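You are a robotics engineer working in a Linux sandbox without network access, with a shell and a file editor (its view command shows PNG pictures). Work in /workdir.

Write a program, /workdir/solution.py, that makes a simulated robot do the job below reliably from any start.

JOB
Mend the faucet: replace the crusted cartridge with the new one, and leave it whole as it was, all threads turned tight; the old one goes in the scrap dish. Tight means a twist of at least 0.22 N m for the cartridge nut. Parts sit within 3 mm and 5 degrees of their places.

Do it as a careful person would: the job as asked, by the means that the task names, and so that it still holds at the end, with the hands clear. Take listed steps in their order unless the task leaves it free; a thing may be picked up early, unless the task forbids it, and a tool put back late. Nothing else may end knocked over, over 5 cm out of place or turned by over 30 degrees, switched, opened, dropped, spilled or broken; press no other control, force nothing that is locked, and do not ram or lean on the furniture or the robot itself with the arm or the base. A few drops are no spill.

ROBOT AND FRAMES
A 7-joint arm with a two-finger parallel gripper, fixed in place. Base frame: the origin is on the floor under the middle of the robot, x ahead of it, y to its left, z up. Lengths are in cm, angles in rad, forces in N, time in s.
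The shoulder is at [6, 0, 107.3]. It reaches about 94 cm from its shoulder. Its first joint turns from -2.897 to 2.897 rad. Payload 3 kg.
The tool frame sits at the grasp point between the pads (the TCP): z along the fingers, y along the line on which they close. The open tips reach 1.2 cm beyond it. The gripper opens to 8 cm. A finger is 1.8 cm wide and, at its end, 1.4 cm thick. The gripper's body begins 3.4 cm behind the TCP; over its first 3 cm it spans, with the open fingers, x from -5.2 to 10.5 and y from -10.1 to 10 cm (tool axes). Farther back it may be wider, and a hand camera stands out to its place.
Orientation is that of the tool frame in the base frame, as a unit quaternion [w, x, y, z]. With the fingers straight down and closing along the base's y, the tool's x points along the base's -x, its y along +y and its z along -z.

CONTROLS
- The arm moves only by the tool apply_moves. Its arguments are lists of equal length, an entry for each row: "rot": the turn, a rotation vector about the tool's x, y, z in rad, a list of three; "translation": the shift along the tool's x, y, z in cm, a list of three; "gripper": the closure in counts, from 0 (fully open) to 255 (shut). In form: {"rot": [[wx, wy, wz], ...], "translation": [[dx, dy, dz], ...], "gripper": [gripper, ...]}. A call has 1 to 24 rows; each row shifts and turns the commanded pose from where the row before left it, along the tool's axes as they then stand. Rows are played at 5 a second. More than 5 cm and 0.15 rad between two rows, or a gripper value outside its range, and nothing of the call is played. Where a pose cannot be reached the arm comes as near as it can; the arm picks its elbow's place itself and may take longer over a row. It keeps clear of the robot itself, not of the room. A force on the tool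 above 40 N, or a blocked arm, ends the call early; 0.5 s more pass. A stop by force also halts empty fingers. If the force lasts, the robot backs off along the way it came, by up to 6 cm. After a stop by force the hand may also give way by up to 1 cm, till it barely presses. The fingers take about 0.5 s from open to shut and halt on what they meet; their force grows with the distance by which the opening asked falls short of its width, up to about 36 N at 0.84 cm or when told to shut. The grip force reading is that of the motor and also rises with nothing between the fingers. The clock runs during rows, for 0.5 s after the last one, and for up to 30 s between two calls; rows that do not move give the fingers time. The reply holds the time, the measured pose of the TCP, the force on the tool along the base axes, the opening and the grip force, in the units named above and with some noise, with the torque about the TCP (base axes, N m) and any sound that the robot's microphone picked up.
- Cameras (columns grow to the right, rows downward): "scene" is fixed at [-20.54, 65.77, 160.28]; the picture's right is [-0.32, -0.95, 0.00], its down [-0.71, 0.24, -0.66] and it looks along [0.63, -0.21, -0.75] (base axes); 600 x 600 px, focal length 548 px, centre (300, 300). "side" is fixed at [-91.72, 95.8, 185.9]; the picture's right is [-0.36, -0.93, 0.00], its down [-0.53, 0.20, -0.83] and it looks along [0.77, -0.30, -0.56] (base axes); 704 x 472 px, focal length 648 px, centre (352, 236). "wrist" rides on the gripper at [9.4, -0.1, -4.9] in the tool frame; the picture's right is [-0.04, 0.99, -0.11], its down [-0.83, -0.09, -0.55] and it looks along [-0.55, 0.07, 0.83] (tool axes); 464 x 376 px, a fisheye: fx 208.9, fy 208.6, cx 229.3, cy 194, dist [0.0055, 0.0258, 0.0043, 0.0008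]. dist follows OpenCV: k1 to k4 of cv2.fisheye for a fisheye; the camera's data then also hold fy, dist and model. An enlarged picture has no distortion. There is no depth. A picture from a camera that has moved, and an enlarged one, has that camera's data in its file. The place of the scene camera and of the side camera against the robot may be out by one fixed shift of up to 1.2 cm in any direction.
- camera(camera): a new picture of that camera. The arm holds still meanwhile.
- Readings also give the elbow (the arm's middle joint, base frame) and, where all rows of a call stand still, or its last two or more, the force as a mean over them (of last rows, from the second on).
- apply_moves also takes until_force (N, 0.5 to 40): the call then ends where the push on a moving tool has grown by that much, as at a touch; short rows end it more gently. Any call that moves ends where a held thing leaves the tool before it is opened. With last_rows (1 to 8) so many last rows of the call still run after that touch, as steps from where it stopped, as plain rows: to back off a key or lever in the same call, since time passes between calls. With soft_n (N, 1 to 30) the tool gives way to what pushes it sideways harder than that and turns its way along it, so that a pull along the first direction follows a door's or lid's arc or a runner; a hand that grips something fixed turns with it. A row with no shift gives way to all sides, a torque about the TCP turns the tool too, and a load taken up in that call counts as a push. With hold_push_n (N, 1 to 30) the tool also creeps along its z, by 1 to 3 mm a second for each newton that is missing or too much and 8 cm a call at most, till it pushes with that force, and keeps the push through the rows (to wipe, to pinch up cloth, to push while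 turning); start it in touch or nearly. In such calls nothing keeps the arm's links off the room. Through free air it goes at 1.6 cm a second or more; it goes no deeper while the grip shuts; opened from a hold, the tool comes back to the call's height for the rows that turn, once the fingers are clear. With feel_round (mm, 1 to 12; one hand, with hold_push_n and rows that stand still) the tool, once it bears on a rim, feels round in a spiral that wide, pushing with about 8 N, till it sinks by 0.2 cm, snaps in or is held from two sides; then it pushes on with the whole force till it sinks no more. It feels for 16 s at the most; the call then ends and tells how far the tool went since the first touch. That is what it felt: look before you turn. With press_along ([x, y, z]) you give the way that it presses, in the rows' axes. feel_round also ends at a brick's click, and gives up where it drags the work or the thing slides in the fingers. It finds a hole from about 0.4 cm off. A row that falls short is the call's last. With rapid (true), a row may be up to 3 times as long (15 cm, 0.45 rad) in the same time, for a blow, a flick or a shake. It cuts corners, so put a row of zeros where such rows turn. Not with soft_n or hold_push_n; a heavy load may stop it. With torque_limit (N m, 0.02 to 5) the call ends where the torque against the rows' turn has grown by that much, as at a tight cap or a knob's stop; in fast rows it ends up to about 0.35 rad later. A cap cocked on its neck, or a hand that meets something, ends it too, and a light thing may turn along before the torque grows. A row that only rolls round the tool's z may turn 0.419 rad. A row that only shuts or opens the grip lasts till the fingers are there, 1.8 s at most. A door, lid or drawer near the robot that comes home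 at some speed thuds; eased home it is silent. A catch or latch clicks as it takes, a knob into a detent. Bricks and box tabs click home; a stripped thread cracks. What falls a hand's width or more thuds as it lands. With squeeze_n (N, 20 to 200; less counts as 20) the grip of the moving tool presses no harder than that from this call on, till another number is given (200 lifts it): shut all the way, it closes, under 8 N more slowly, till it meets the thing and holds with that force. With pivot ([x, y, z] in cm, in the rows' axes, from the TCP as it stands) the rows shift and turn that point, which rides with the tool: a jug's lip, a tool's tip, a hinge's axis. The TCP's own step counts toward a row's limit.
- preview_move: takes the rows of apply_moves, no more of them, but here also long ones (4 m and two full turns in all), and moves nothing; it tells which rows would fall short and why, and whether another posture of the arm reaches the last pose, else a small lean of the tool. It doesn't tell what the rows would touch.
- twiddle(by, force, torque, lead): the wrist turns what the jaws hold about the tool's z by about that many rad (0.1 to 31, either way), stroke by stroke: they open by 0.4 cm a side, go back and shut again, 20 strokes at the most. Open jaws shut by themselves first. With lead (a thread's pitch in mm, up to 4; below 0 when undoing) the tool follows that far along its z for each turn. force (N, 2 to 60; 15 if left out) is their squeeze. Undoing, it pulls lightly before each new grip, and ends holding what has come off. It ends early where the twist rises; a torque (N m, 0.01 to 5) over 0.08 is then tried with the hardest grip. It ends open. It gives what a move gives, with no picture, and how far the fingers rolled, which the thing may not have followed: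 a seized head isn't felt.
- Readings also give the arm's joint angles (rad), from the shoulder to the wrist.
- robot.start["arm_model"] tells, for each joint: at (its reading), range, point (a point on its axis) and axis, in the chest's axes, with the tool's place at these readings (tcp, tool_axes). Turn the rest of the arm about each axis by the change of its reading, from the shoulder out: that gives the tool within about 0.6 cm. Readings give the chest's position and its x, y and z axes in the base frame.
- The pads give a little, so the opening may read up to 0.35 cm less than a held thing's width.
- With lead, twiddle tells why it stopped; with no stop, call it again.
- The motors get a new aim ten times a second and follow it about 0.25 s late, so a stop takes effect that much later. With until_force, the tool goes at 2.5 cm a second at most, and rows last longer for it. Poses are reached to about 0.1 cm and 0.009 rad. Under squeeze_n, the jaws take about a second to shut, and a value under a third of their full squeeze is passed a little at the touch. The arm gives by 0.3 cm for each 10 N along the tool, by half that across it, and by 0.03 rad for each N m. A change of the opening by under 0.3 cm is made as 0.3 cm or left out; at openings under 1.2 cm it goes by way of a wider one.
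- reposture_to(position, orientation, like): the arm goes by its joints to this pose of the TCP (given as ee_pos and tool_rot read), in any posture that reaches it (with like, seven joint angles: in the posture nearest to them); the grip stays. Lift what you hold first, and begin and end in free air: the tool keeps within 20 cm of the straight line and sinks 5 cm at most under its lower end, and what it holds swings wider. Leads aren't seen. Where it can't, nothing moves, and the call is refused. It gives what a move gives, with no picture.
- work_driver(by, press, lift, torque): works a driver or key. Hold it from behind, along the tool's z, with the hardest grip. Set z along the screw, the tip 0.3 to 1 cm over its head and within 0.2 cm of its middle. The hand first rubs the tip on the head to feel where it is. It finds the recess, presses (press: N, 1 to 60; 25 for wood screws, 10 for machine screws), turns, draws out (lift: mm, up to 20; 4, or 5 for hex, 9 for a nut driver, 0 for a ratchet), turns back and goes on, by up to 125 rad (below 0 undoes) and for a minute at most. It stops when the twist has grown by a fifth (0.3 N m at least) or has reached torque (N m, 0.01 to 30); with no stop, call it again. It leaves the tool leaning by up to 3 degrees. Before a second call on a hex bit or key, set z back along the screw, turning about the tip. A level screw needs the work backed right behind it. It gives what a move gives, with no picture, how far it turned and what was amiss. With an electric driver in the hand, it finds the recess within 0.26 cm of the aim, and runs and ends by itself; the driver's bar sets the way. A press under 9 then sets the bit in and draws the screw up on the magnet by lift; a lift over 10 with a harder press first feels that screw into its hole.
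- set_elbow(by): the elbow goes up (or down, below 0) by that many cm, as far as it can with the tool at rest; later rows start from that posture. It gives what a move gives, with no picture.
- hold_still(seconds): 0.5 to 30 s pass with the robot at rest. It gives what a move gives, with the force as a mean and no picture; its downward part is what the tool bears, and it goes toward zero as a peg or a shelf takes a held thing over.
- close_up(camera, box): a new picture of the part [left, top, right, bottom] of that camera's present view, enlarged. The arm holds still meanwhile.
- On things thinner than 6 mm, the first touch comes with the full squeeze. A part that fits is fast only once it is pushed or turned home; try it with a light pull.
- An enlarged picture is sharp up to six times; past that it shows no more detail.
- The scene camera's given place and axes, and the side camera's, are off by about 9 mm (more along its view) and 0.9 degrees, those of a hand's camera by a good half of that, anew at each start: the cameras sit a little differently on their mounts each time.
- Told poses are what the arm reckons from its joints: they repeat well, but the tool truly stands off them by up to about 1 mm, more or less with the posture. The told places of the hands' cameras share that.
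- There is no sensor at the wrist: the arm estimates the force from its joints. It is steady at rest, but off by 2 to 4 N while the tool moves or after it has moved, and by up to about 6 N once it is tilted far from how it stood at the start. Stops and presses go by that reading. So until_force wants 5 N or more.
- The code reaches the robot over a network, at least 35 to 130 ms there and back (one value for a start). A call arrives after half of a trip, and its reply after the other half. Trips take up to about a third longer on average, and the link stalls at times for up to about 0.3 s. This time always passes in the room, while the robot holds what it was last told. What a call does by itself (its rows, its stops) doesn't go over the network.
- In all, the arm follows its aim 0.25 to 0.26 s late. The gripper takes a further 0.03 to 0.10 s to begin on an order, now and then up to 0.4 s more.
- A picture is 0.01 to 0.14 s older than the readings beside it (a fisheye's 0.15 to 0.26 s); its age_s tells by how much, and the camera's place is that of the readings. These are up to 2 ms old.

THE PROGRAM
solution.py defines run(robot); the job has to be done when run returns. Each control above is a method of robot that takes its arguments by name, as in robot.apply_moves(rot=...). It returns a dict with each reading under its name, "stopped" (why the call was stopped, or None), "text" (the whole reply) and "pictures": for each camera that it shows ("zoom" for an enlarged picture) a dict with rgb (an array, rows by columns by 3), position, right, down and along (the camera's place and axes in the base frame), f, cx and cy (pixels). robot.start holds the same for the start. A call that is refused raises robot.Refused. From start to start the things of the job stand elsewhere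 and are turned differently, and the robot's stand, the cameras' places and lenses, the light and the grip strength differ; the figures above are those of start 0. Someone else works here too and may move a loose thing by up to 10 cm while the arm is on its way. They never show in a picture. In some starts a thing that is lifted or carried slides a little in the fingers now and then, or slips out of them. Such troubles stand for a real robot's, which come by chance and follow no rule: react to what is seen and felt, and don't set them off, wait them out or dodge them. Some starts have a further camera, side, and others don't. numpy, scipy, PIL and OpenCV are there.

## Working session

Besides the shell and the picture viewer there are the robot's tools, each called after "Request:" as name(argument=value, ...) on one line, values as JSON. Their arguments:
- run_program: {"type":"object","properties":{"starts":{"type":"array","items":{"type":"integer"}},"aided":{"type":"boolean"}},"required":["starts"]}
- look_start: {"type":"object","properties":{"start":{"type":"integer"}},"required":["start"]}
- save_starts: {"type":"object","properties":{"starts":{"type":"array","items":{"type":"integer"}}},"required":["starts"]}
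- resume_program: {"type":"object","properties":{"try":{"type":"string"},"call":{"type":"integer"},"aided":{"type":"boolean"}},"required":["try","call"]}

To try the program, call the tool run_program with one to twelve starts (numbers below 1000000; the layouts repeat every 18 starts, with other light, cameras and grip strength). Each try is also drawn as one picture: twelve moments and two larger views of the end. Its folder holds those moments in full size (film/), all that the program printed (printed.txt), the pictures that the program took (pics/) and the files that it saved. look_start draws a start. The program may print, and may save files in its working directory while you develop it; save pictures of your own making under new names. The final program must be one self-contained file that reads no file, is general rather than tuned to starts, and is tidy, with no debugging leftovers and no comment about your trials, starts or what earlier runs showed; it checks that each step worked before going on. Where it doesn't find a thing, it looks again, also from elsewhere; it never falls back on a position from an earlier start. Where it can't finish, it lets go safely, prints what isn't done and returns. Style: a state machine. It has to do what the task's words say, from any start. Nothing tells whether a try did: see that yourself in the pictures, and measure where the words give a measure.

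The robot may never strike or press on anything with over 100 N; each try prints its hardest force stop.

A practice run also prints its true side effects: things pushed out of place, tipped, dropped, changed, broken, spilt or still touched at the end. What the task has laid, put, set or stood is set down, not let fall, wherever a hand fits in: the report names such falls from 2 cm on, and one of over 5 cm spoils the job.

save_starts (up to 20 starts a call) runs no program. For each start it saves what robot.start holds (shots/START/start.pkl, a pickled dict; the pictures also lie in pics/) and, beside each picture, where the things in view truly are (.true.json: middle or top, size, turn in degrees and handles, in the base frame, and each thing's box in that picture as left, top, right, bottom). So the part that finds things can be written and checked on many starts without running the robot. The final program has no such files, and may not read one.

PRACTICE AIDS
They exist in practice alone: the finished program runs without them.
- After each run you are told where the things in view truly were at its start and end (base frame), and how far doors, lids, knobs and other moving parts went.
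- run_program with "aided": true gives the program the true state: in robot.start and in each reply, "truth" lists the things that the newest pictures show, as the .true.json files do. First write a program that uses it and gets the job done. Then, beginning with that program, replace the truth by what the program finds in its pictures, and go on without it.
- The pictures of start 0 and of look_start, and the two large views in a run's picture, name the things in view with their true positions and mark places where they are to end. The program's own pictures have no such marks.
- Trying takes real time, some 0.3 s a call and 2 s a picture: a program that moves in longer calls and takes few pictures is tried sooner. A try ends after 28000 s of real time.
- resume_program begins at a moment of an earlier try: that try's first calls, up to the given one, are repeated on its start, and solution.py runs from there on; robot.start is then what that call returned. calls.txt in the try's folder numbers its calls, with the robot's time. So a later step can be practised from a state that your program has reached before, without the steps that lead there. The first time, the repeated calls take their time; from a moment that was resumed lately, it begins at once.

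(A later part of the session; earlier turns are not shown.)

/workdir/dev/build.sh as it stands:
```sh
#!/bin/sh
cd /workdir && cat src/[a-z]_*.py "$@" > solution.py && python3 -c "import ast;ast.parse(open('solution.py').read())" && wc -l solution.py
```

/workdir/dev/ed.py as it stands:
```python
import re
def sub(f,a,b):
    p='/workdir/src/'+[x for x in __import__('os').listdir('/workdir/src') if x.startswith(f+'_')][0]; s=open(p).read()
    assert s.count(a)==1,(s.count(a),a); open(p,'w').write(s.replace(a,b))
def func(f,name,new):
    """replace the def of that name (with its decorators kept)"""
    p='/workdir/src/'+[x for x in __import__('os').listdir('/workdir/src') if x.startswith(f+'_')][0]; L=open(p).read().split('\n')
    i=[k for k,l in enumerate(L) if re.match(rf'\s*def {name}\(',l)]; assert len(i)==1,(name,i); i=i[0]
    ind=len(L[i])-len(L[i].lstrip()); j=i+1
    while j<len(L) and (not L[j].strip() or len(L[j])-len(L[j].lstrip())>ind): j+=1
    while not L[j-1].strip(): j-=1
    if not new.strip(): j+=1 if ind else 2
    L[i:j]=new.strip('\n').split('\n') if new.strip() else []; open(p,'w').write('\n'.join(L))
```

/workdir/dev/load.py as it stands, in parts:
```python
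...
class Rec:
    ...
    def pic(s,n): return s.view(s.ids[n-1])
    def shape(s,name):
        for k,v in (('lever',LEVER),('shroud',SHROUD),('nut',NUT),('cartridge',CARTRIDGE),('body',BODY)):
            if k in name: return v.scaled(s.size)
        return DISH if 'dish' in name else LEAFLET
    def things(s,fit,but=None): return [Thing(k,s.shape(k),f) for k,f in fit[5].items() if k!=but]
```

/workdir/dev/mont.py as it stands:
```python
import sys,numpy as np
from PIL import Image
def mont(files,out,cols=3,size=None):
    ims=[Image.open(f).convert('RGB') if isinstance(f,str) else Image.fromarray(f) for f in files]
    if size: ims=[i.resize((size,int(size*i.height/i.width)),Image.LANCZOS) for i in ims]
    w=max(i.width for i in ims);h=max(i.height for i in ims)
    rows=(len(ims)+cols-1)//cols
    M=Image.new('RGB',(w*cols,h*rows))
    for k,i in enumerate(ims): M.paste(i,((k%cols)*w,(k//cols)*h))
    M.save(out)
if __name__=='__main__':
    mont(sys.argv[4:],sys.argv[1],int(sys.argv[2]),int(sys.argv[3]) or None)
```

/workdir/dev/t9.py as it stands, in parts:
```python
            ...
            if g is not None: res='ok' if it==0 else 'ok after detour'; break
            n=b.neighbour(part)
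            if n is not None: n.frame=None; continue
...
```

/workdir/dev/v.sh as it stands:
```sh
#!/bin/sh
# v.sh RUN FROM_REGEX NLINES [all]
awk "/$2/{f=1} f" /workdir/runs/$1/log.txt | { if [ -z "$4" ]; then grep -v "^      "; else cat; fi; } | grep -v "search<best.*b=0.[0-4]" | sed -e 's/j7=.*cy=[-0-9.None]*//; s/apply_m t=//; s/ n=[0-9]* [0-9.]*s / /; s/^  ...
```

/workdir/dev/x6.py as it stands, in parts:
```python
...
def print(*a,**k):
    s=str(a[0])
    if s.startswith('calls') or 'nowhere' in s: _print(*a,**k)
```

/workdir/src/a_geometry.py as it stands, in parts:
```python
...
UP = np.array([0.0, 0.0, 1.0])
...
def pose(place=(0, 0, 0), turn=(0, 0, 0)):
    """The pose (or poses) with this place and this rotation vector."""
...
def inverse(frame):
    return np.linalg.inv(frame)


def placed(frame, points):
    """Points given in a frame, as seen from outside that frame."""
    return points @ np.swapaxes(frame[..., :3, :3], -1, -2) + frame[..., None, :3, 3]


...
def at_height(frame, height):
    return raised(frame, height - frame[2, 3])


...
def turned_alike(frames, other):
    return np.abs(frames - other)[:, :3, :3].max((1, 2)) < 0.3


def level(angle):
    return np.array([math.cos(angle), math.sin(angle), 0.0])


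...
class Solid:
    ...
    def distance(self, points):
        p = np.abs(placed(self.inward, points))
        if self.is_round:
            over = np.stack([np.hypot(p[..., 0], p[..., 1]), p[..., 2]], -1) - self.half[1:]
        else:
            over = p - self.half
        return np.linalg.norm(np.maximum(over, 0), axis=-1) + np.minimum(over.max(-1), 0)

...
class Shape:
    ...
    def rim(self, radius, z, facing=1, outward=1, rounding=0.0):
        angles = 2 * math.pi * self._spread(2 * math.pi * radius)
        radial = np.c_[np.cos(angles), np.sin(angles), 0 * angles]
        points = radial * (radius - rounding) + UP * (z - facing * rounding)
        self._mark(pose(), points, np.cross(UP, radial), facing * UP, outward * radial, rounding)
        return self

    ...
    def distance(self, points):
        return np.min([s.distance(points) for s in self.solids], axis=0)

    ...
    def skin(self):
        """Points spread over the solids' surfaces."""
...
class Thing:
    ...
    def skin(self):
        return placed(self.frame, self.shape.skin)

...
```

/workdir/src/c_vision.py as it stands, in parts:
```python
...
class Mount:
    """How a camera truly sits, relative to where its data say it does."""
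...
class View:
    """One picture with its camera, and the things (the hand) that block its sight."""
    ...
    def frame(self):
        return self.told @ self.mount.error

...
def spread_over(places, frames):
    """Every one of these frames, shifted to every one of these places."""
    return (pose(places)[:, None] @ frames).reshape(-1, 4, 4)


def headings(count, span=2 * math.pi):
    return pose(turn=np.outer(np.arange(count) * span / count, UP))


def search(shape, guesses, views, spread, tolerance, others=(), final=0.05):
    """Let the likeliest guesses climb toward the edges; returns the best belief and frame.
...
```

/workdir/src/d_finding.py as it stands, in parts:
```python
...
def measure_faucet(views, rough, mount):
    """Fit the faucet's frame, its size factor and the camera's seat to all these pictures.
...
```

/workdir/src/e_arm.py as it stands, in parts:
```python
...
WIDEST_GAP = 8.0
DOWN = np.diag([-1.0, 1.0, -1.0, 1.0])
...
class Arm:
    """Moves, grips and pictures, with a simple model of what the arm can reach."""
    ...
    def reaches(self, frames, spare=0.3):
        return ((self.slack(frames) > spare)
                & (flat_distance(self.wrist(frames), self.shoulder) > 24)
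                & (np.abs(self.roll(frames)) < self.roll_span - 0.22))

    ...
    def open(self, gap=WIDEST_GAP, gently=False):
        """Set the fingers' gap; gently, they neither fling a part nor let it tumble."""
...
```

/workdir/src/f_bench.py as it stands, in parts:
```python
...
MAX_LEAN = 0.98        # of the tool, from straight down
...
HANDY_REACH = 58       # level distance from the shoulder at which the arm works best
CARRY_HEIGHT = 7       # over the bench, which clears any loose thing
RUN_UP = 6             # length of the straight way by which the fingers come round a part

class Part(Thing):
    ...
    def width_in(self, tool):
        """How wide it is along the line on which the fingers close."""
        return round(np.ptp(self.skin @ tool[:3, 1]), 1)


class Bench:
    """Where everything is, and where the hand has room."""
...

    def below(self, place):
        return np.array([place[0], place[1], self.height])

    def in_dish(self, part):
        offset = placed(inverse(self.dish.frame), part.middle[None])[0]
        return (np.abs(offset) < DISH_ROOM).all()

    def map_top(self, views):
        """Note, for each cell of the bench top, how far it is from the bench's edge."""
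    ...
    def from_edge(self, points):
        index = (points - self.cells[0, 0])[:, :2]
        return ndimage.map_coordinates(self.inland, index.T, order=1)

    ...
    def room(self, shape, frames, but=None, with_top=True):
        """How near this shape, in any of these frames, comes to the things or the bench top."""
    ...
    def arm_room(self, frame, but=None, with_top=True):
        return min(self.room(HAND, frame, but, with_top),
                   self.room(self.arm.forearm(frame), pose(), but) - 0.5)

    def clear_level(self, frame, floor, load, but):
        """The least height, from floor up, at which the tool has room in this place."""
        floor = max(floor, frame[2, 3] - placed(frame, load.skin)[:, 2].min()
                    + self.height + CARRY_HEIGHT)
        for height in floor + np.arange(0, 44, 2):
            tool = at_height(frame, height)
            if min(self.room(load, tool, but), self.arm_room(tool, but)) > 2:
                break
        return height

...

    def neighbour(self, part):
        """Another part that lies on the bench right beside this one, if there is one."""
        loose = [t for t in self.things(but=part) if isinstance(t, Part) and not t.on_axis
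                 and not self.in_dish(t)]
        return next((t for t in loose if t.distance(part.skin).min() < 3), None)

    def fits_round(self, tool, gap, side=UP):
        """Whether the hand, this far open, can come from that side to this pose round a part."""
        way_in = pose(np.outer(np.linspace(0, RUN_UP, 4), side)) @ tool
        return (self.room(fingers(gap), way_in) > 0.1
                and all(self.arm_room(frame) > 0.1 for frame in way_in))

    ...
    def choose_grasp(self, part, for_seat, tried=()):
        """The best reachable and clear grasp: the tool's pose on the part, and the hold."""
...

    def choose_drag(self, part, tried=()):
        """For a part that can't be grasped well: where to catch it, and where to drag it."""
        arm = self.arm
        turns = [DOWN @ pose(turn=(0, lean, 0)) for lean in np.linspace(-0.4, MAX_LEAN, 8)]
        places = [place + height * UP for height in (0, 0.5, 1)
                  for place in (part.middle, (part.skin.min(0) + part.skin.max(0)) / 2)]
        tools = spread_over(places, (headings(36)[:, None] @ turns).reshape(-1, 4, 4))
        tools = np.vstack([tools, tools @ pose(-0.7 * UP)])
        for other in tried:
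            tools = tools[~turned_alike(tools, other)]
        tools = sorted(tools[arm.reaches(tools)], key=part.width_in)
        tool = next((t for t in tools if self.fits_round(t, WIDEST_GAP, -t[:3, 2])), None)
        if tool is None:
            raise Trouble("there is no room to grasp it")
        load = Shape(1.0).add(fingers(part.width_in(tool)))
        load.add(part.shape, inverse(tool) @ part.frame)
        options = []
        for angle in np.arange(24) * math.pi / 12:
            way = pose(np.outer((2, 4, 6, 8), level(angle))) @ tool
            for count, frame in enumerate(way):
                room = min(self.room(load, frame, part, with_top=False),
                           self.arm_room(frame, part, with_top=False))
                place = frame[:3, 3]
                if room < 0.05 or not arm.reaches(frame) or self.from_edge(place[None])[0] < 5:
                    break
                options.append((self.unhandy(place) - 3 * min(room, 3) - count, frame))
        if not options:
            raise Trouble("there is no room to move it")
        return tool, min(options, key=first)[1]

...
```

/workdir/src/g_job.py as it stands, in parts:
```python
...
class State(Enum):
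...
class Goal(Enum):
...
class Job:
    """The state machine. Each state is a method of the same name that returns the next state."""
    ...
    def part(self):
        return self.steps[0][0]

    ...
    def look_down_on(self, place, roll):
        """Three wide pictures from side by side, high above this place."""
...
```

View /workdir/runs/054_start158/film.png

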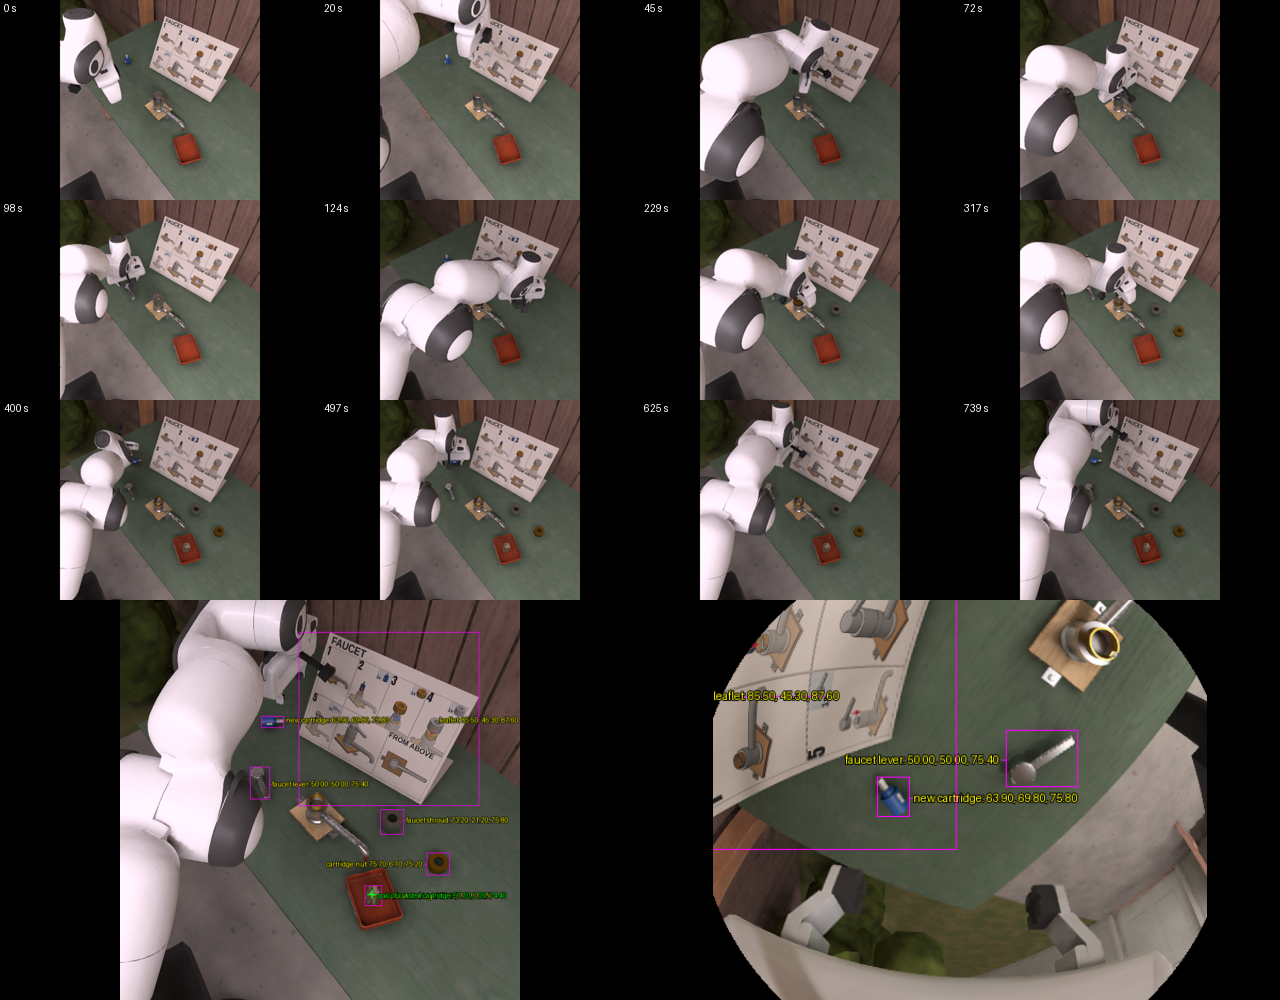

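```bash
cd /workdir && cat > /tmp/a.py <<'E'
import re,glob,numpy as np
rows=[]
for f in sorted(glob.glob('runs/*/log.txt')):
    L=open(f).read().split('\n'); m=[l for l in L if 'MEASURED' in l]
    if not m: continue
    h=float(re.search(r'MEASURED \(.*?,.*?,(.*?)\)',m[0])[1])
    for i,l in enumerate(L):
        if 'slipped out' in l and L[i+1].startswith('SEEK'):
            a=re.search(r'n=\d+ (.*?) \((.*?),(.*?),(.*?)\) y.*? t([\d.]+)',L[i+1])
            v=next((x for x in L[i+1:] if x.startswith(('VERIFY','GIVE'))),None)
            b=v and re.search(r'n=\d+ ([a-z ]*?) \((.*?),(.*?),(.*?)\) y.*? t([\d.]+)',v)
            if a and b and float(a[5])<20:
                rows.append((a[1].split()[-1],round(float(a[4])-h,1),round(np.hypot(float(a[2])-float(b[2]),float(a[3])-float(b[3])),1),round(float(b[5])),round(float(b[4])-h)))
for k in ('cartridge','nut','shroud','lever'):
    print(k,' '.join(f"h{r[1]}:d{r[2]},t{r[3]}{'*' if r[4]>4 else ''}" for r in sorted(set(rows)) if r[0]==k))
E
python3 /tmp/a.py; dev/v.sh 053_start140 "APPROACH.*new cart" 32 all | cut -c1-130
```

```text
cartridge h2.0:d0.0,t0 h2.0:d0.2,t0 h6.2:d0.2,t0 h6.3:d0.1,t0 h7.1:d2.7,t90 h7.3:d2.1,t90 h8.0:d11.1,t90 h8.2:d5.6,t90 h9.1:d1.0,t90 h10.5:d7.3,t90 h10.8:d2.5,t0 h11.0:d3.0,t0
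nut h6.9:d2.3,t0 h7.0:d1.0,t0 h8.0:d1.5,t0 h8.5:d1.2,t0 h13.6:d0.1,t0* h14.7:d0.6,t0 h14.7:d13.0,t1 h14.9:d2.9,t0 h15.0:d7.9,t90
shroud h2.0:d0.2,t0 h6.9:d11.9,t180 h7.0:d0.1,t0 h7.1:d2.0,t0 h7.1:d3.3,t0 h7.1:d4.4,t0 h7.2:d2.5,t0 h8.1:d1.7,t0 h10.7:d0.1,t0* h12.1:d5.9,t0 h12.4:d0.1,t23* h12.6:d0.0,t0* h13.0:d0.1,t0* h14.7:d16.6,t180 h15.0:d2.8,t0 h15.4:d9.3,t179 h15.4:d13.6,t180
lever h9.9:d2.8,t0 h14.0:d6.7,t176 h15.2:d16.3,t0 h15.3:d10.4,t180 h16.3:d0.7,t33*
APPROACH n=172 new cartridge (59.34,72.47,74.08) y-69.7 t0.7 TRUE (59.10,72.50,74.1) y-70.0 t0
173 413.8 n=24  p=[56.19, 69.44, 86.95] F=[0.1, 0.0, 0.7] gap=8.01    
174 416.2 n=9  p=[59.33, 72.43, 86.99] F=[0.9, 1.9, 0.3] gap=8.01    
175 418.3 n=7 {'until_force': 10} p=[59.27, 72.44, 83.17] F=[-0.6, 0.9, 0.5] gap=8.01    
confirm pic31 b=0.80 (59.32,72.53,74.08) y-70.1 t0.7 TRUE (59.10,72.50,74.1) y-70.0 t0
178 421.9 n=2  p=[59.27, 72.43, 83.14] F=[-0.6, 1.0, 0.0] gap=3.5    
179 424.1 n=8 {'until_force': 8} p=[59.27, 72.46, 80.11] F=[0.6, 0.5, 0.6] gap=3.5    
confirm pic32 b=0.81 (59.32,72.53,74.08) y-70.0 t0.7 TRUE (59.10,72.50,74.1) y-70.0 t0
GRIP n=181 new cartridge (59.32,72.53,74.08) y-70.0 t0.7 TRUE (59.10,72.50,74.1) y-70.0 t0
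182 427.6 n=5  p=[59.26, 72.46, 80.15] F=[0.3, 1.1, 2.1] gap=1.6    
183 429.0 n=3 {'squeeze_n': 28} p=[59.3, 72.47, 80.16] F=[-0.3, 0.7, 2.8] gap=1.09    
LIFT n=183 new cartridge (59.32,72.53,74.08) y-70.0 t0.7 TRUE (59.20,72.40,74.1) y-70.0 t0
184 430.4 n=4  p=[59.26, 72.44, 81.97] F=[-0.1, 0.3, 0.0] gap=1.09    
inspect_grip pic33 b=0.75 (59.26,72.48,75.89) y-71.6 t0.6 TRUE (59.10,72.40,75.9) y-70.0 t0
inspect_grip pic33 b=0.85 (59.24,72.43,75.86) y-65.8 t0.6 TRUE (59.10,72.40,75.9) y-70.0 t0
PARK n=186 new cartridge (59.24,72.43,75.86) y-65.8 t0.6 TRUE (59.10,72.40,75.9) y-70.0 t0
187 433.3 n=4  p=[59.25, 72.5, 87.12] F=[0.9, 1.0, -0.7] gap=1.09    
188 437.7 n=19  p=[43.04, 58.52, 88.2] F=[1.0, 0.1, -1.1] gap=1.09    
189 438.6 n=1 {'until_force': 10} p=[43.05, 58.51, 88.02] F=[1.7, 0.9, -2.6] gap=1.09    
192 442.8 n=10 {'until_force': 8} p=[43.16, 58.5, 82.05] F=[1.1, 0.5, -1.8] gap=1.09    
193 446.4 n=20 {'until_force': 6} p=[43.16, 58.58, 80.2] F=[1.2, 1.6, -0.2] gap=1.09    stopped in row 15: the force on the tool c
RELEASE n=193 new cartridge (43.23,58.60,74.01) y-175.8 t0.0 TRUE (43.20,58.80,74.1) y-179.0 t0
194 448.6 n=6  p=[43.15, 58.58, 80.19] F=[1.2, 1.6, -0.7] gap=3.5    
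195 450.0 n=4  p=[42.07, 60.43, 82.29] F=[1.4, 0.1, -1.4] gap=3.5    
196 451.2 n=3  p=[42.03, 60.39, 84.58] F=[0.3, 0.9, 0.0] gap=3.5    
197 454.2 n=12  p=[42.02, 60.4, 84.59] F=[0.4, 0.7, -0.1] gap=7.95    
confirm pic35 b=0.89 (43.23,58.61,74.01) y-179.1 t0.0 TRUE (43.20,58.80,74.1) y-179.0 t0
VERIFY n=199 new cartridge (43.23,58.61,74.01) y-179.1 t0.0 TRUE (43.20,58.80,74.1) y-179.0 t0
APPROACH n=199 new cartridge (43.23,58.61,74.01) y-179.1 t0.0 TRUE (43.20,58.80,74.1) y-179.0 t0
200 458.1 n=9  p=[43.19, 58.56, 84.63] F=[0.8, 0.9, -0.2] gap=7.95    
201 459.5 n=4 {'until_force': 10} p=[43.19, 58.67, 82.78] F=[0.0, 0.8, -0.4] gap=7.95    
confirm pic36 b=0.85 (43.19,58.65,74.01) y-178.9 t0.0 TRUE (43.20,58.80,74.1) y-179.0 t0
```

```bash
cd /workdir && cat > /tmp/e.py <<'E'
exec(open('/workdir/dev/ed.py').read())
sub('f','''CARRY_HEIGHT = 7       # over the bench, which clears any loose thing
''','''MOVED_BY = 10          # how far someone may have moved a loose thing since it was seen
TALLEST = 7            # of the loose things
''')
func('f','clear_level','''
    def loose_top(self, points, but):
        """How high a loose thing may stand under these points, wherever it has been moved."""
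        if self.new.frame is None:
            return self.height + TALLEST
        beneath = points * [1, 1, 0] + (self.height + 1.5) * UP
        return max([t.skin[:, 2].max() for t in (self.dish, *self.loose_parts(but))
                    if t.distance(beneath).min() < MOVED_BY + 1], default=self.height)

    def clear_level(self, frame, floor, load, but):
        """The least height, from floor up, at which the tool has room in this place."""
        points = placed(frame, load.skin)
        lowest = max(self.loose_top(points, but) + 1, self.height + 2.1)
        floor = max(floor, frame[2, 3] + lowest - points[:, 2].min())
        for height in floor + np.arange(0, 48, 2):
            tool = at_height(frame, height)
            if min(self.room(load, tool, but), self.arm_room(tool, but)) > 2:
                break
        return height
''')
sub('f','''    def below(self, place):''','''    def loose_parts(self, but):
        return [t for t in self.things(but) if isinstance(t, Part) and not t.on_axis]

    def below(self, place):''')
func('f','neighbour','''
    def neighbour(self, part):
        """Another part that lies on the bench right beside this one, if there is one."""
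        return next((t for t in self.loose_parts(but=part)
                     if t.distance(part.skin).min() < 3 and not self.in_dish(t)), None)
''')
sub('f','''    def choose_drag(self, part, tried=()):
        """For a part that can't be grasped well: where to catch it, and where to drag it."""
        arm = self.arm
        turns = [DOWN @ pose(turn=(0, lean, 0)) for lean in np.linspace(-0.4, MAX_LEAN, 8)]
        places = [place + height * UP for height in (0, 0.5, 1)
                  for place in (part.middle, (part.skin.min(0) + part.skin.max(0)) / 2)]
        tools = spread_over(places, (headings(36)[:, None] @ turns).reshape(-1, 4, 4))
        tools = np.vstack([tools, tools @ pose(-0.7 * UP)])
        for other in tried:
            tools = tools[~turned_alike(tools, other)]
        tools = sorted(tools[arm.reaches(tools)], key=part.width_in)
        tool = next((t for t in tools if self.fits_round(t, WIDEST_GAP, -t[:3, 2])), None)
''','''    def catches(self, part, tried):
        """Reachable poses that pinch the part: by its middle, by an end, or across its rim."""
        leans = DOWN @ pose(turn=np.outer(np.linspace(-0.4, MAX_LEAN, 8), [0, 1, 0]))
        turns = (headings(36)[:, None] @ leans).reshape(-1, 4, 4)
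        for other in tried[-1:]:
            turns = turns[np.argsort(turned_alike(turns, other), kind="stable")]
        endwise = turns[np.abs(turns[:, :3, 1] @ part.frame[:3, 2]) > 0.96]
        middles = [place + height * UP for height in (0, 0.5, 1)
                   for place in (part.middle, (part.skin.min(0) + part.skin.max(0)) / 2)]
        ends = placed(part.frame, np.outer((0.4, part.shape.skin[:, 2].max() - 0.4), UP))
        for places, ways, short_by in ((middles, turns, (0, 0.7)), (ends, turns, (0, 0.5, 0.9)),
                                       (middles[:2], endwise, (1.3, 1.8, 2.3))):
            tools = np.vstack([spread_over(places, ways @ pose(-s * UP)) for s in short_by])
            yield from sorted(tools[self.arm.reaches(tools)], key=part.width_in)

    def choose_drag(self, part, tried=()):
        """For a part that can't be grasped well: where to catch it, and where to drag it."""
        arm = self.arm
        tool = next((t for t in self.catches(part, tried)
                     if self.fits_round(t, WIDEST_GAP, -t[:3, 2])), None)
''')
# a catch is left out only if the hand has already been there in that attitude
sub('f','''        for other in tried[-1:]:
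            turns = turns[np.argsort(turned_alike(turns, other), kind="stable")]
''','')
sub('f','''            yield from sorted(tools[self.arm.reaches(tools)], key=part.width_in)
''','''            tools = tools[self.arm.reaches(tools)]
            costs = np.array([part.width_in(tool) for tool in tools])
            for other in tried:
                costs += 3 * turned_alike(tools, other)
            yield from tools[np.argsort(costs, kind="stable")]
''')
E
python3 /tmp/e.py; dev/build.sh dev/tail.py; (time timeout 550 python3 dev/t9.py 5 40 > /tmp/t5.txt 2>&1 &  timeout 550 python3 dev/t9.py 6 40 > /tmp/t6.txt 2>&1 &
cat > dev/t10.py <<'E'
exec(open('/workdir/dev/load.py').read())
class Rb: pass
rb=Rb(); rb.start=pickle.load(open('/workdir/shots/0/start.pkl','rb'))
r=Rec('053_start140'); f=[f for f in r.fits if f[2].startswith('new')][0]; arm=Arm(rb); b=Bench(arm,f[5]['faucet body'],f[6])
for t in (b.lever,b.shroud,b.nut,b.old,b.dish,b.leaflet): t.frame=f[5][t.name]
b.map_top([r.pic(i) for i in (1,2,3)]); p=b.new
out=level(math.radians(53.8))
def test(fr):
    p.frame=fr; t0=time.time()
    for it in range(4):
        if b.choose_grasp(p,True)[0] is not None: return str(it)
        try: s,e=b.choose_drag(p)
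        except Trouble as e: return 'g' if 'grasp' in str(e) else 'm'
        p.frame=e@inverse(s)@p.frame
    return 'L'
for R in (89,90,90.7,91.2,92,93):
    c=b.below(arm.shoulder+R*out)
    print(R,'edge',b.from_edge(c[None]).round(),'standing',test(pose(c)),'lying',''.join(test(pose(c+1.75*UP,(a+math.radians(53.8))*UP)@pose(turn=(0,math.pi/2,0))@pose(-3.39*UP)) for a in np.radians(np.arange(0,360,15))),flush=True)
E
timeout 550 python3 dev/t10.py; wait); cat /tmp/t5.txt /tmp/t6.txt | sed 's/np.float64//g'
```

```text
2009 solution.py
89 edge [28.] standing 0 lying 111112211100001111221111
90 edge [29.] standing 0 lying 111112221100011112221111
90.7 edge [29.] standing 1 lying 111122221110011112222111
91.2 edge [30.] standing g lying 111122ggg1100111ggggg111
92 edge [30.] standing g lying 111gggggggg111gggggggg11
93 edge [31.] standing g lying gggggggggggggggggggggggg
044_start115 new cartridge face 3 rel [ 8.4 -2.8] reach 54 {'faucet body': (0.9)} there is no room to move it 2
044_start119 new cartridge face 1 rel [10.3  2.1] reach 64 {'faucet body': (0.3), 'crusted cartridge': (4.9)} there is no room to move it 1
044_start119 new cartridge face 1 rel [-38.1  23.1] reach 105 {} there is no room to grasp it 0
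044_start119 cartridge nut face 2 rel [-6.4 21.6] reach 89 {'leaflet': (2.4)} there is no room to grasp it 0
044_start119 new cartridge face 0 rel [-25.3  23.1] reach 98 {} there is no room to grasp it 0
044_start121 new cartridge face 3 rel [-1.8  9.2] reach 68 {'faucet body': (0.6), 'crusted cartridge': (4.7), 'leaflet': (1.9)} loop 7
044_start121 lever face 0 rel [11.2 -0.7] reach 57 {'faucet body': (1.3), 'scrap dish': (4.2)} there is no room to grasp it 0
Counter({'ok': 172, 'ok after detour': 21, 'there is no room to grasp it': 4, 'there is no room to move it': 2, 'loop': 1})
044_start114 lever face 3 rel [13.1  5.6] reach 67 {'faucet body': (2.2), 'leaflet': (4.6)} there is no room to move it 0
044_start116 new cartridge face 1 rel [29.3  7.4] reach 91 {} there is no room to grasp it 0
044_start116 shroud face 2 rel [32.7  3.5] reach 90 {} there is no room to grasp it 0
044_start116 lever face 2 rel [20.  3.] reach 81 {'faucet body': (1.7)} there is no room to grasp it 0
044_start116 new cartridge face 3 rel [16.3  8.1] reach 78 {'faucet body': (3.4), 'leaflet': (3.4)} there is no room to move it 2
044_start116 new cartridge face 1 rel [0.3 6.9] reach 75 {'faucet body': (0.1), 'crusted cartridge': (4.3), 'leaflet': (1.7)} loop 7
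044_start120 new cartridge face 3 rel [9.9 3.5] reach 58 {'faucet body': (0.2)} there is no room to move it 1
Counter({'ok': 194, 'ok after detour': 39, 'there is no room to move it': 3, 'there is no room to grasp it': 3, 'loop': 1})
real	7m12.767s
user	6m37.181s
sys	0m0.145s
```

```bash
cd /workdir && cat runs/054_start158/pics/020_zoom.json | head -c 600; echo; cat > dev/mkresume2.py <<'E'
exec(open('/workdir/dev/load.py').read())
d='/workdir/runs/054_start158/pics/'; m=Mount()
def V(n):
    p=json.load(open(d+n+'.json')); p['rgb']=np.array(Image.open(d+n+'.png').convert('RGB')); return View(p,m)
views=[V(n) for n in '020_zoom 026_zoom 032_zoom 037_zoom 042_zoom 006_wrist 009_wrist 013_wrist'.split()]
f=[f for f in Rec('053_start140').fits if f[2].startswith('new')][0]
body,size=measure_faucet(views,f[5]['faucet body'],m); h=body[2,3]
F={k:v.tolist() for k,v in f[5].items()}; F['faucet body']=body.tolist()
F['cartridge nut']=pose((75.7,6.1,h)).tolist(); F['shroud']=pose((73.2,21.2,h)).tolist()
y=math.radians(-100); F['lever']=pose(np.array((50,50,h))-3.65*level(y),y*UP).tolist()
print(body[:3,3],size,m.error[:3,3],file=sys.stderr)
print(f'''
_F={F}
def _survey(j):
    b=j.bench=Bench(j.arm,np.array(_F['faucet body']),{size}); j.arm.mount.error=np.array({m.error.tolist()}); b.inland[:]=20
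    for t in (b.lever,b.shroud,b.nut,b.old,b.new,b.dish,b.leaflet): t.frame=np.array(_F[t.name])
    b.map_top(j.look_down_on(b.body.place,0))
    j.steps=[(p,Goal.SEAT) for p in [b.new,b.nut,b.shroud,b.lever]]
    return State.SEEK
Job.survey=_survey
_run=run
def run(robot):
    robot.start['pictures']=robot.camera(camera='wrist')['pictures']; _run(robot)
''')
E
python3 dev/mkresume2.py > dev/x1.py && dev/build.sh dev/tail.py dev/x1.py
```

```text
{"position": [52.61, 42.07, 109.43], "right": [0.7274, 0.6861, -0.0101], "down": [0.5471, -0.571, 0.6121], "along": [0.4143, -0.4508, -0.7907], "f": 742.8, "cx": 264.0, "cy": 564.5, "age_s": 0.226}
2022 solution.py[58.145 33.567 74.161] 0.973165839003519 [-0.289  0.048 -1.029]
```

Request:
resume_program(try="054_start158", call=200, aided=true)

```text
start 158: the program crashed; ended at 423 s after 1 calls; force stops 0; side effects: none; picture: runs/055_start158/film.png
truly, at the start (base frame, cm): new cartridge middle [59.1, 72.5, 77.4], turned -70.0 degrees; faucet shroud middle [58.1, 33.6, 82.2], turned -82.0 degrees; faucet lever middle [58.6, 30.0, 85.6], turned -82.0 degrees; faucet scrap top [57.1, 7.2, 74.4], turned -106.0 degrees
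truly, at the end (base frame, cm): new cartridge middle [63.9, 69.8, 75.8], turned -117.0 degrees; cartridge nut middle [75.7, 6.1, 75.2], turned 34.0 degrees; faucet shroud middle [73.2, 21.2, 75.8], turned -76.0 degrees; faucet lever middle [50.0, 50.0, 75.4], turned -100.0 degrees; crusted cartridge middle [57.1, 7.5, 77.7], turned -30.0 degrees; faucet scrap top [57.1, 7.2, 74.4], turned -106.0 degrees; leaflet middle [85.5, 45.3, 87.6], turned -69.0 degrees
calls 0 pics 0 real 0
Traceback (most recent call last):
  File "solution.py", line 2021, in run
    robot.start['pictures']=robot.camera(camera='wrist')['pictures']; _run(robot)
                                                                      ~~~~^^^^^^^
  File "solution.py", line 2007, in run
    try: j.run()
         ~~~~~^^
  File "solution.py", line 1433, in run
    state = getattr(self, state.name.lower())()
  File "solution.py", line 2014, in _survey
    for t in (b.lever,b.shroud,b.nut,b.old,b.new,b.dish,b.leaflet): t.frame=np.array(_F[t.name])
                                                                                     ~~^^^^^^^^
KeyError: 'new cartridge'
```

```bash
cd /workdir && sed -i 's/b.old,b.new,b.dish/b.old,b.dish/' dev/x1.py && dev/build.sh dev/tail.py dev/x1.py
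```

```text
2022 solution.py
```

Request:
resume_program(try="054_start158", call=200, aided=true)

```text
start 158: the program ran to its end; ended at 1477 s after 537 calls; force stops 0; side effects: none; picture: runs/056_start158/film.png
truly, at the start (base frame, cm): new cartridge middle [59.1, 72.5, 77.4], turned -70.0 degrees; faucet shroud middle [58.1, 33.6, 82.2], turned -82.0 degrees; faucet lever middle [58.6, 30.0, 85.6], turned -82.0 degrees; faucet scrap top [57.1, 7.2, 74.4], turned -106.0 degrees
truly, at the end (base frame, cm): new cartridge middle [57.9, 33.6, 82.8], turned -82.0 degrees; cartridge nut middle [58.1, 33.6, 82.3], turned 65.0 degrees; faucet shroud middle [58.1, 33.6, 82.2], turned -25.0 degrees; faucet lever middle [58.7, 30.0, 85.6], turned -81.0 degrees; crusted cartridge middle [57.1, 7.5, 77.7], turned -30.0 degrees; faucet scrap top [57.1, 7.2, 74.4], turned -106.0 degrees; leaflet middle [85.5, 45.3, 87.6], turned -69.0 degrees; scrap dish middle [57.1, 7.2, 75.5], turned -106.0 degrees
insert (cartridge nut): it slipped out of the fingers
lift (cartridge nut): it slipped out of the fingers
insert (shroud): it slipped out of the fingers
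The faucet is mended.
calls 536 pics 92 real 683
```

```bash
cd /workdir && grep -E "^(VERIFY|DRAG|GRIP|RELEASE|SEEK)|!!" runs/056_start158/log.txt | sed 's/cartridge/c/; s/TRUE/T/' | cut -c1-105 | head -70
```

```text
SEEK n=10 new c None T (63.90,69.80,73.6) y-117.0 t90
VERIFY n=112 new c (61.11,71.46,75.97) y62.9 t90.2 T (63.90,69.80,73.6) y-117.0 t90
DRAG n=112 new c (61.11,71.46,75.97) y62.9 t90.2 T (63.90,69.80,73.6) y-117.0 t90
SEEK n=120 new c (53.36,69.39,76.18) y61.6 t90.6 T (56.00,67.60,73.8) y-127.0 t89
VERIFY n=137 new c (53.89,70.15,75.94) y51.1 t90.3 T (56.30,68.00,73.4) y-129.0 t90
DRAG n=137 new c (53.89,70.15,75.94) y51.1 t90.3 T (56.30,68.00,73.4) y-129.0 t90
SEEK n=143 new c (45.92,70.23,75.96) y51.7 t90.1 T (48.30,68.10,73.6) y-129.0 t90
VERIFY n=161 new c (46.02,70.51,75.85) y50.4 t90.2 T (48.40,68.40,73.3) y-129.0 t90
DRAG n=161 new c (46.02,70.51,75.85) y50.4 t90.2 T (48.40,68.40,73.3) y-129.0 t90
SEEK n=168 new c (38.01,70.44,75.93) y50.3 t90.4 T (40.30,68.00,73.5) y-139.0 t90
VERIFY n=185 new c (38.28,70.62,75.89) y40.1 t89.9 T (40.30,68.10,73.4) y-140.0 t90
GRIP n=193 new c (38.39,70.60,75.89) y40.3 t89.9 T (40.30,68.10,73.4) y-140.0 t90
RELEASE n=205 new c (40.74,60.74,74.48) y151.8 t11.0 T (40.60,61.50,73.9) y54.0 t13
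SEEK n=211 new c (40.74,60.77,74.48) y151.3 t11.0 T (40.60,61.40,74.1) y52.0 t0
VERIFY n=228 new c (40.52,61.57,74.25) y51.3 t0.3 T (40.60,61.40,74.1) y52.0 t0
GRIP n=238 new c (40.53,61.53,74.25) y52.7 t0.3 T (40.60,61.40,74.1) y52.0 t0
RELEASE n=256 new c (58.14,33.57,79.62) y-81.8 t0.0 T (58.10,33.50,79.5) y-81.0 t2
VERIFY n=262 new c (58.16,33.56,79.77) y-82.3 t0.7 T (58.10,33.50,79.5) y-81.0 t2
GRIP n=272 c nut (75.88,6.07,74.16) y0.0 t0.0 T (75.70,6.10,74.1) y34.0 t0
  !! Dropped('it slipped out of the fingers')
SEEK n=277 c nut (67.52,19.15,81.81) y12.4 t0.1 T (69.10,16.50,74.1) y46.0 t0
VERIFY n=292 c nut (69.16,16.52,74.26) y-2.2 t0.2 T (69.10,16.50,74.1) y46.0 t0
GRIP n=301 c nut (69.23,16.45,74.26) y-2.2 t0.2 T (69.10,16.50,74.1) y46.0 t0
  !! Dropped('it slipped out of the fingers')
SEEK n=304 c nut (69.24,16.47,76.18) y-2.2 t0.5 T (69.10,16.50,74.1) y47.0 t0
VERIFY n=320 c nut (69.15,16.47,74.21) y-11.0 t0.1 T (69.10,16.50,74.1) y47.0 t0
GRIP n=331 c nut (69.17,16.40,74.21) y-11.0 t0.1 T (69.10,16.50,74.1) y47.0 t0
RELEASE n=346 c nut (58.14,33.57,81.28) y-81.8 t0.0 T (58.10,33.60,81.1) y65.0 t0
VERIFY n=351 c nut (58.13,33.52,81.32) y-81.8 t0.4 T (58.10,33.60,81.1) y65.0 t0
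GRIP n=370 shroud (73.26,21.18,74.16) y0.0 t0.0 T (73.20,21.20,74.1) y-76.0 t0
  !! Dropped('it slipped out of the fingers')
SEEK n=375 shroud (65.80,27.16,84.98) y-40.2 t0.2 T (68.30,25.00,73.4) y171.0 t90
VERIFY n=416 shroud (74.76,25.00,76.95) y-3.7 t89.7 T (74.60,23.30,73.0) y-4.0 t90
GRIP n=428 shroud (74.83,24.87,76.95) y-3.7 t89.7 T (74.60,23.30,73.0) y-4.0 t90
RELEASE n=440 shroud (75.65,8.50,74.16) y129.9 t0.2 T (75.70,8.60,74.1) y-174.0 t0
VERIFY n=445 shroud (75.68,8.49,74.16) y129.9 t0.2 T (75.70,8.60,74.1) y-174.0 t0
GRIP n=453 shroud (75.80,8.60,74.16) y129.9 t0.2 T (75.70,8.60,74.1) y-174.0 t0
RELEASE n=471 shroud (58.14,33.57,80.59) y-81.8 t0.0 T (58.10,33.60,80.8) y-26.0 t1
VERIFY n=476 shroud (58.21,33.58,80.77) y-81.8 t0.4 T (58.20,33.60,80.6) y-25.0 t0
GRIP n=481 shroud (58.17,33.56,80.77) y-81.8 t0.4 T (58.20,33.60,80.6) y-25.0 t0
RELEASE n=496 shroud (58.14,33.57,80.59) y-81.8 t0.0 T (58.10,33.60,80.5) y-25.0 t0
VERIFY n=501 shroud (58.13,33.53,80.70) y-81.8 t0.2 T (58.10,33.60,80.5) y-25.0 t0
GRIP n=512 lever (50.67,53.58,74.16) y-100.0 t0.0 T (50.63,53.55,74.1) y-100.0 t0
RELEASE n=528 lever (58.14,33.57,84.36) y-81.8 t0.0 T (58.14,33.56,84.2) y-81.0 t0
VERIFY n=534 lever (58.12,33.52,84.38) y-81.6 t0.5 T (58.14,33.56,84.2) y-81.0 t0
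```

```bash
cd /workdir && dev/build.sh dev/tail.py
```

```text
2009 solution.py
```

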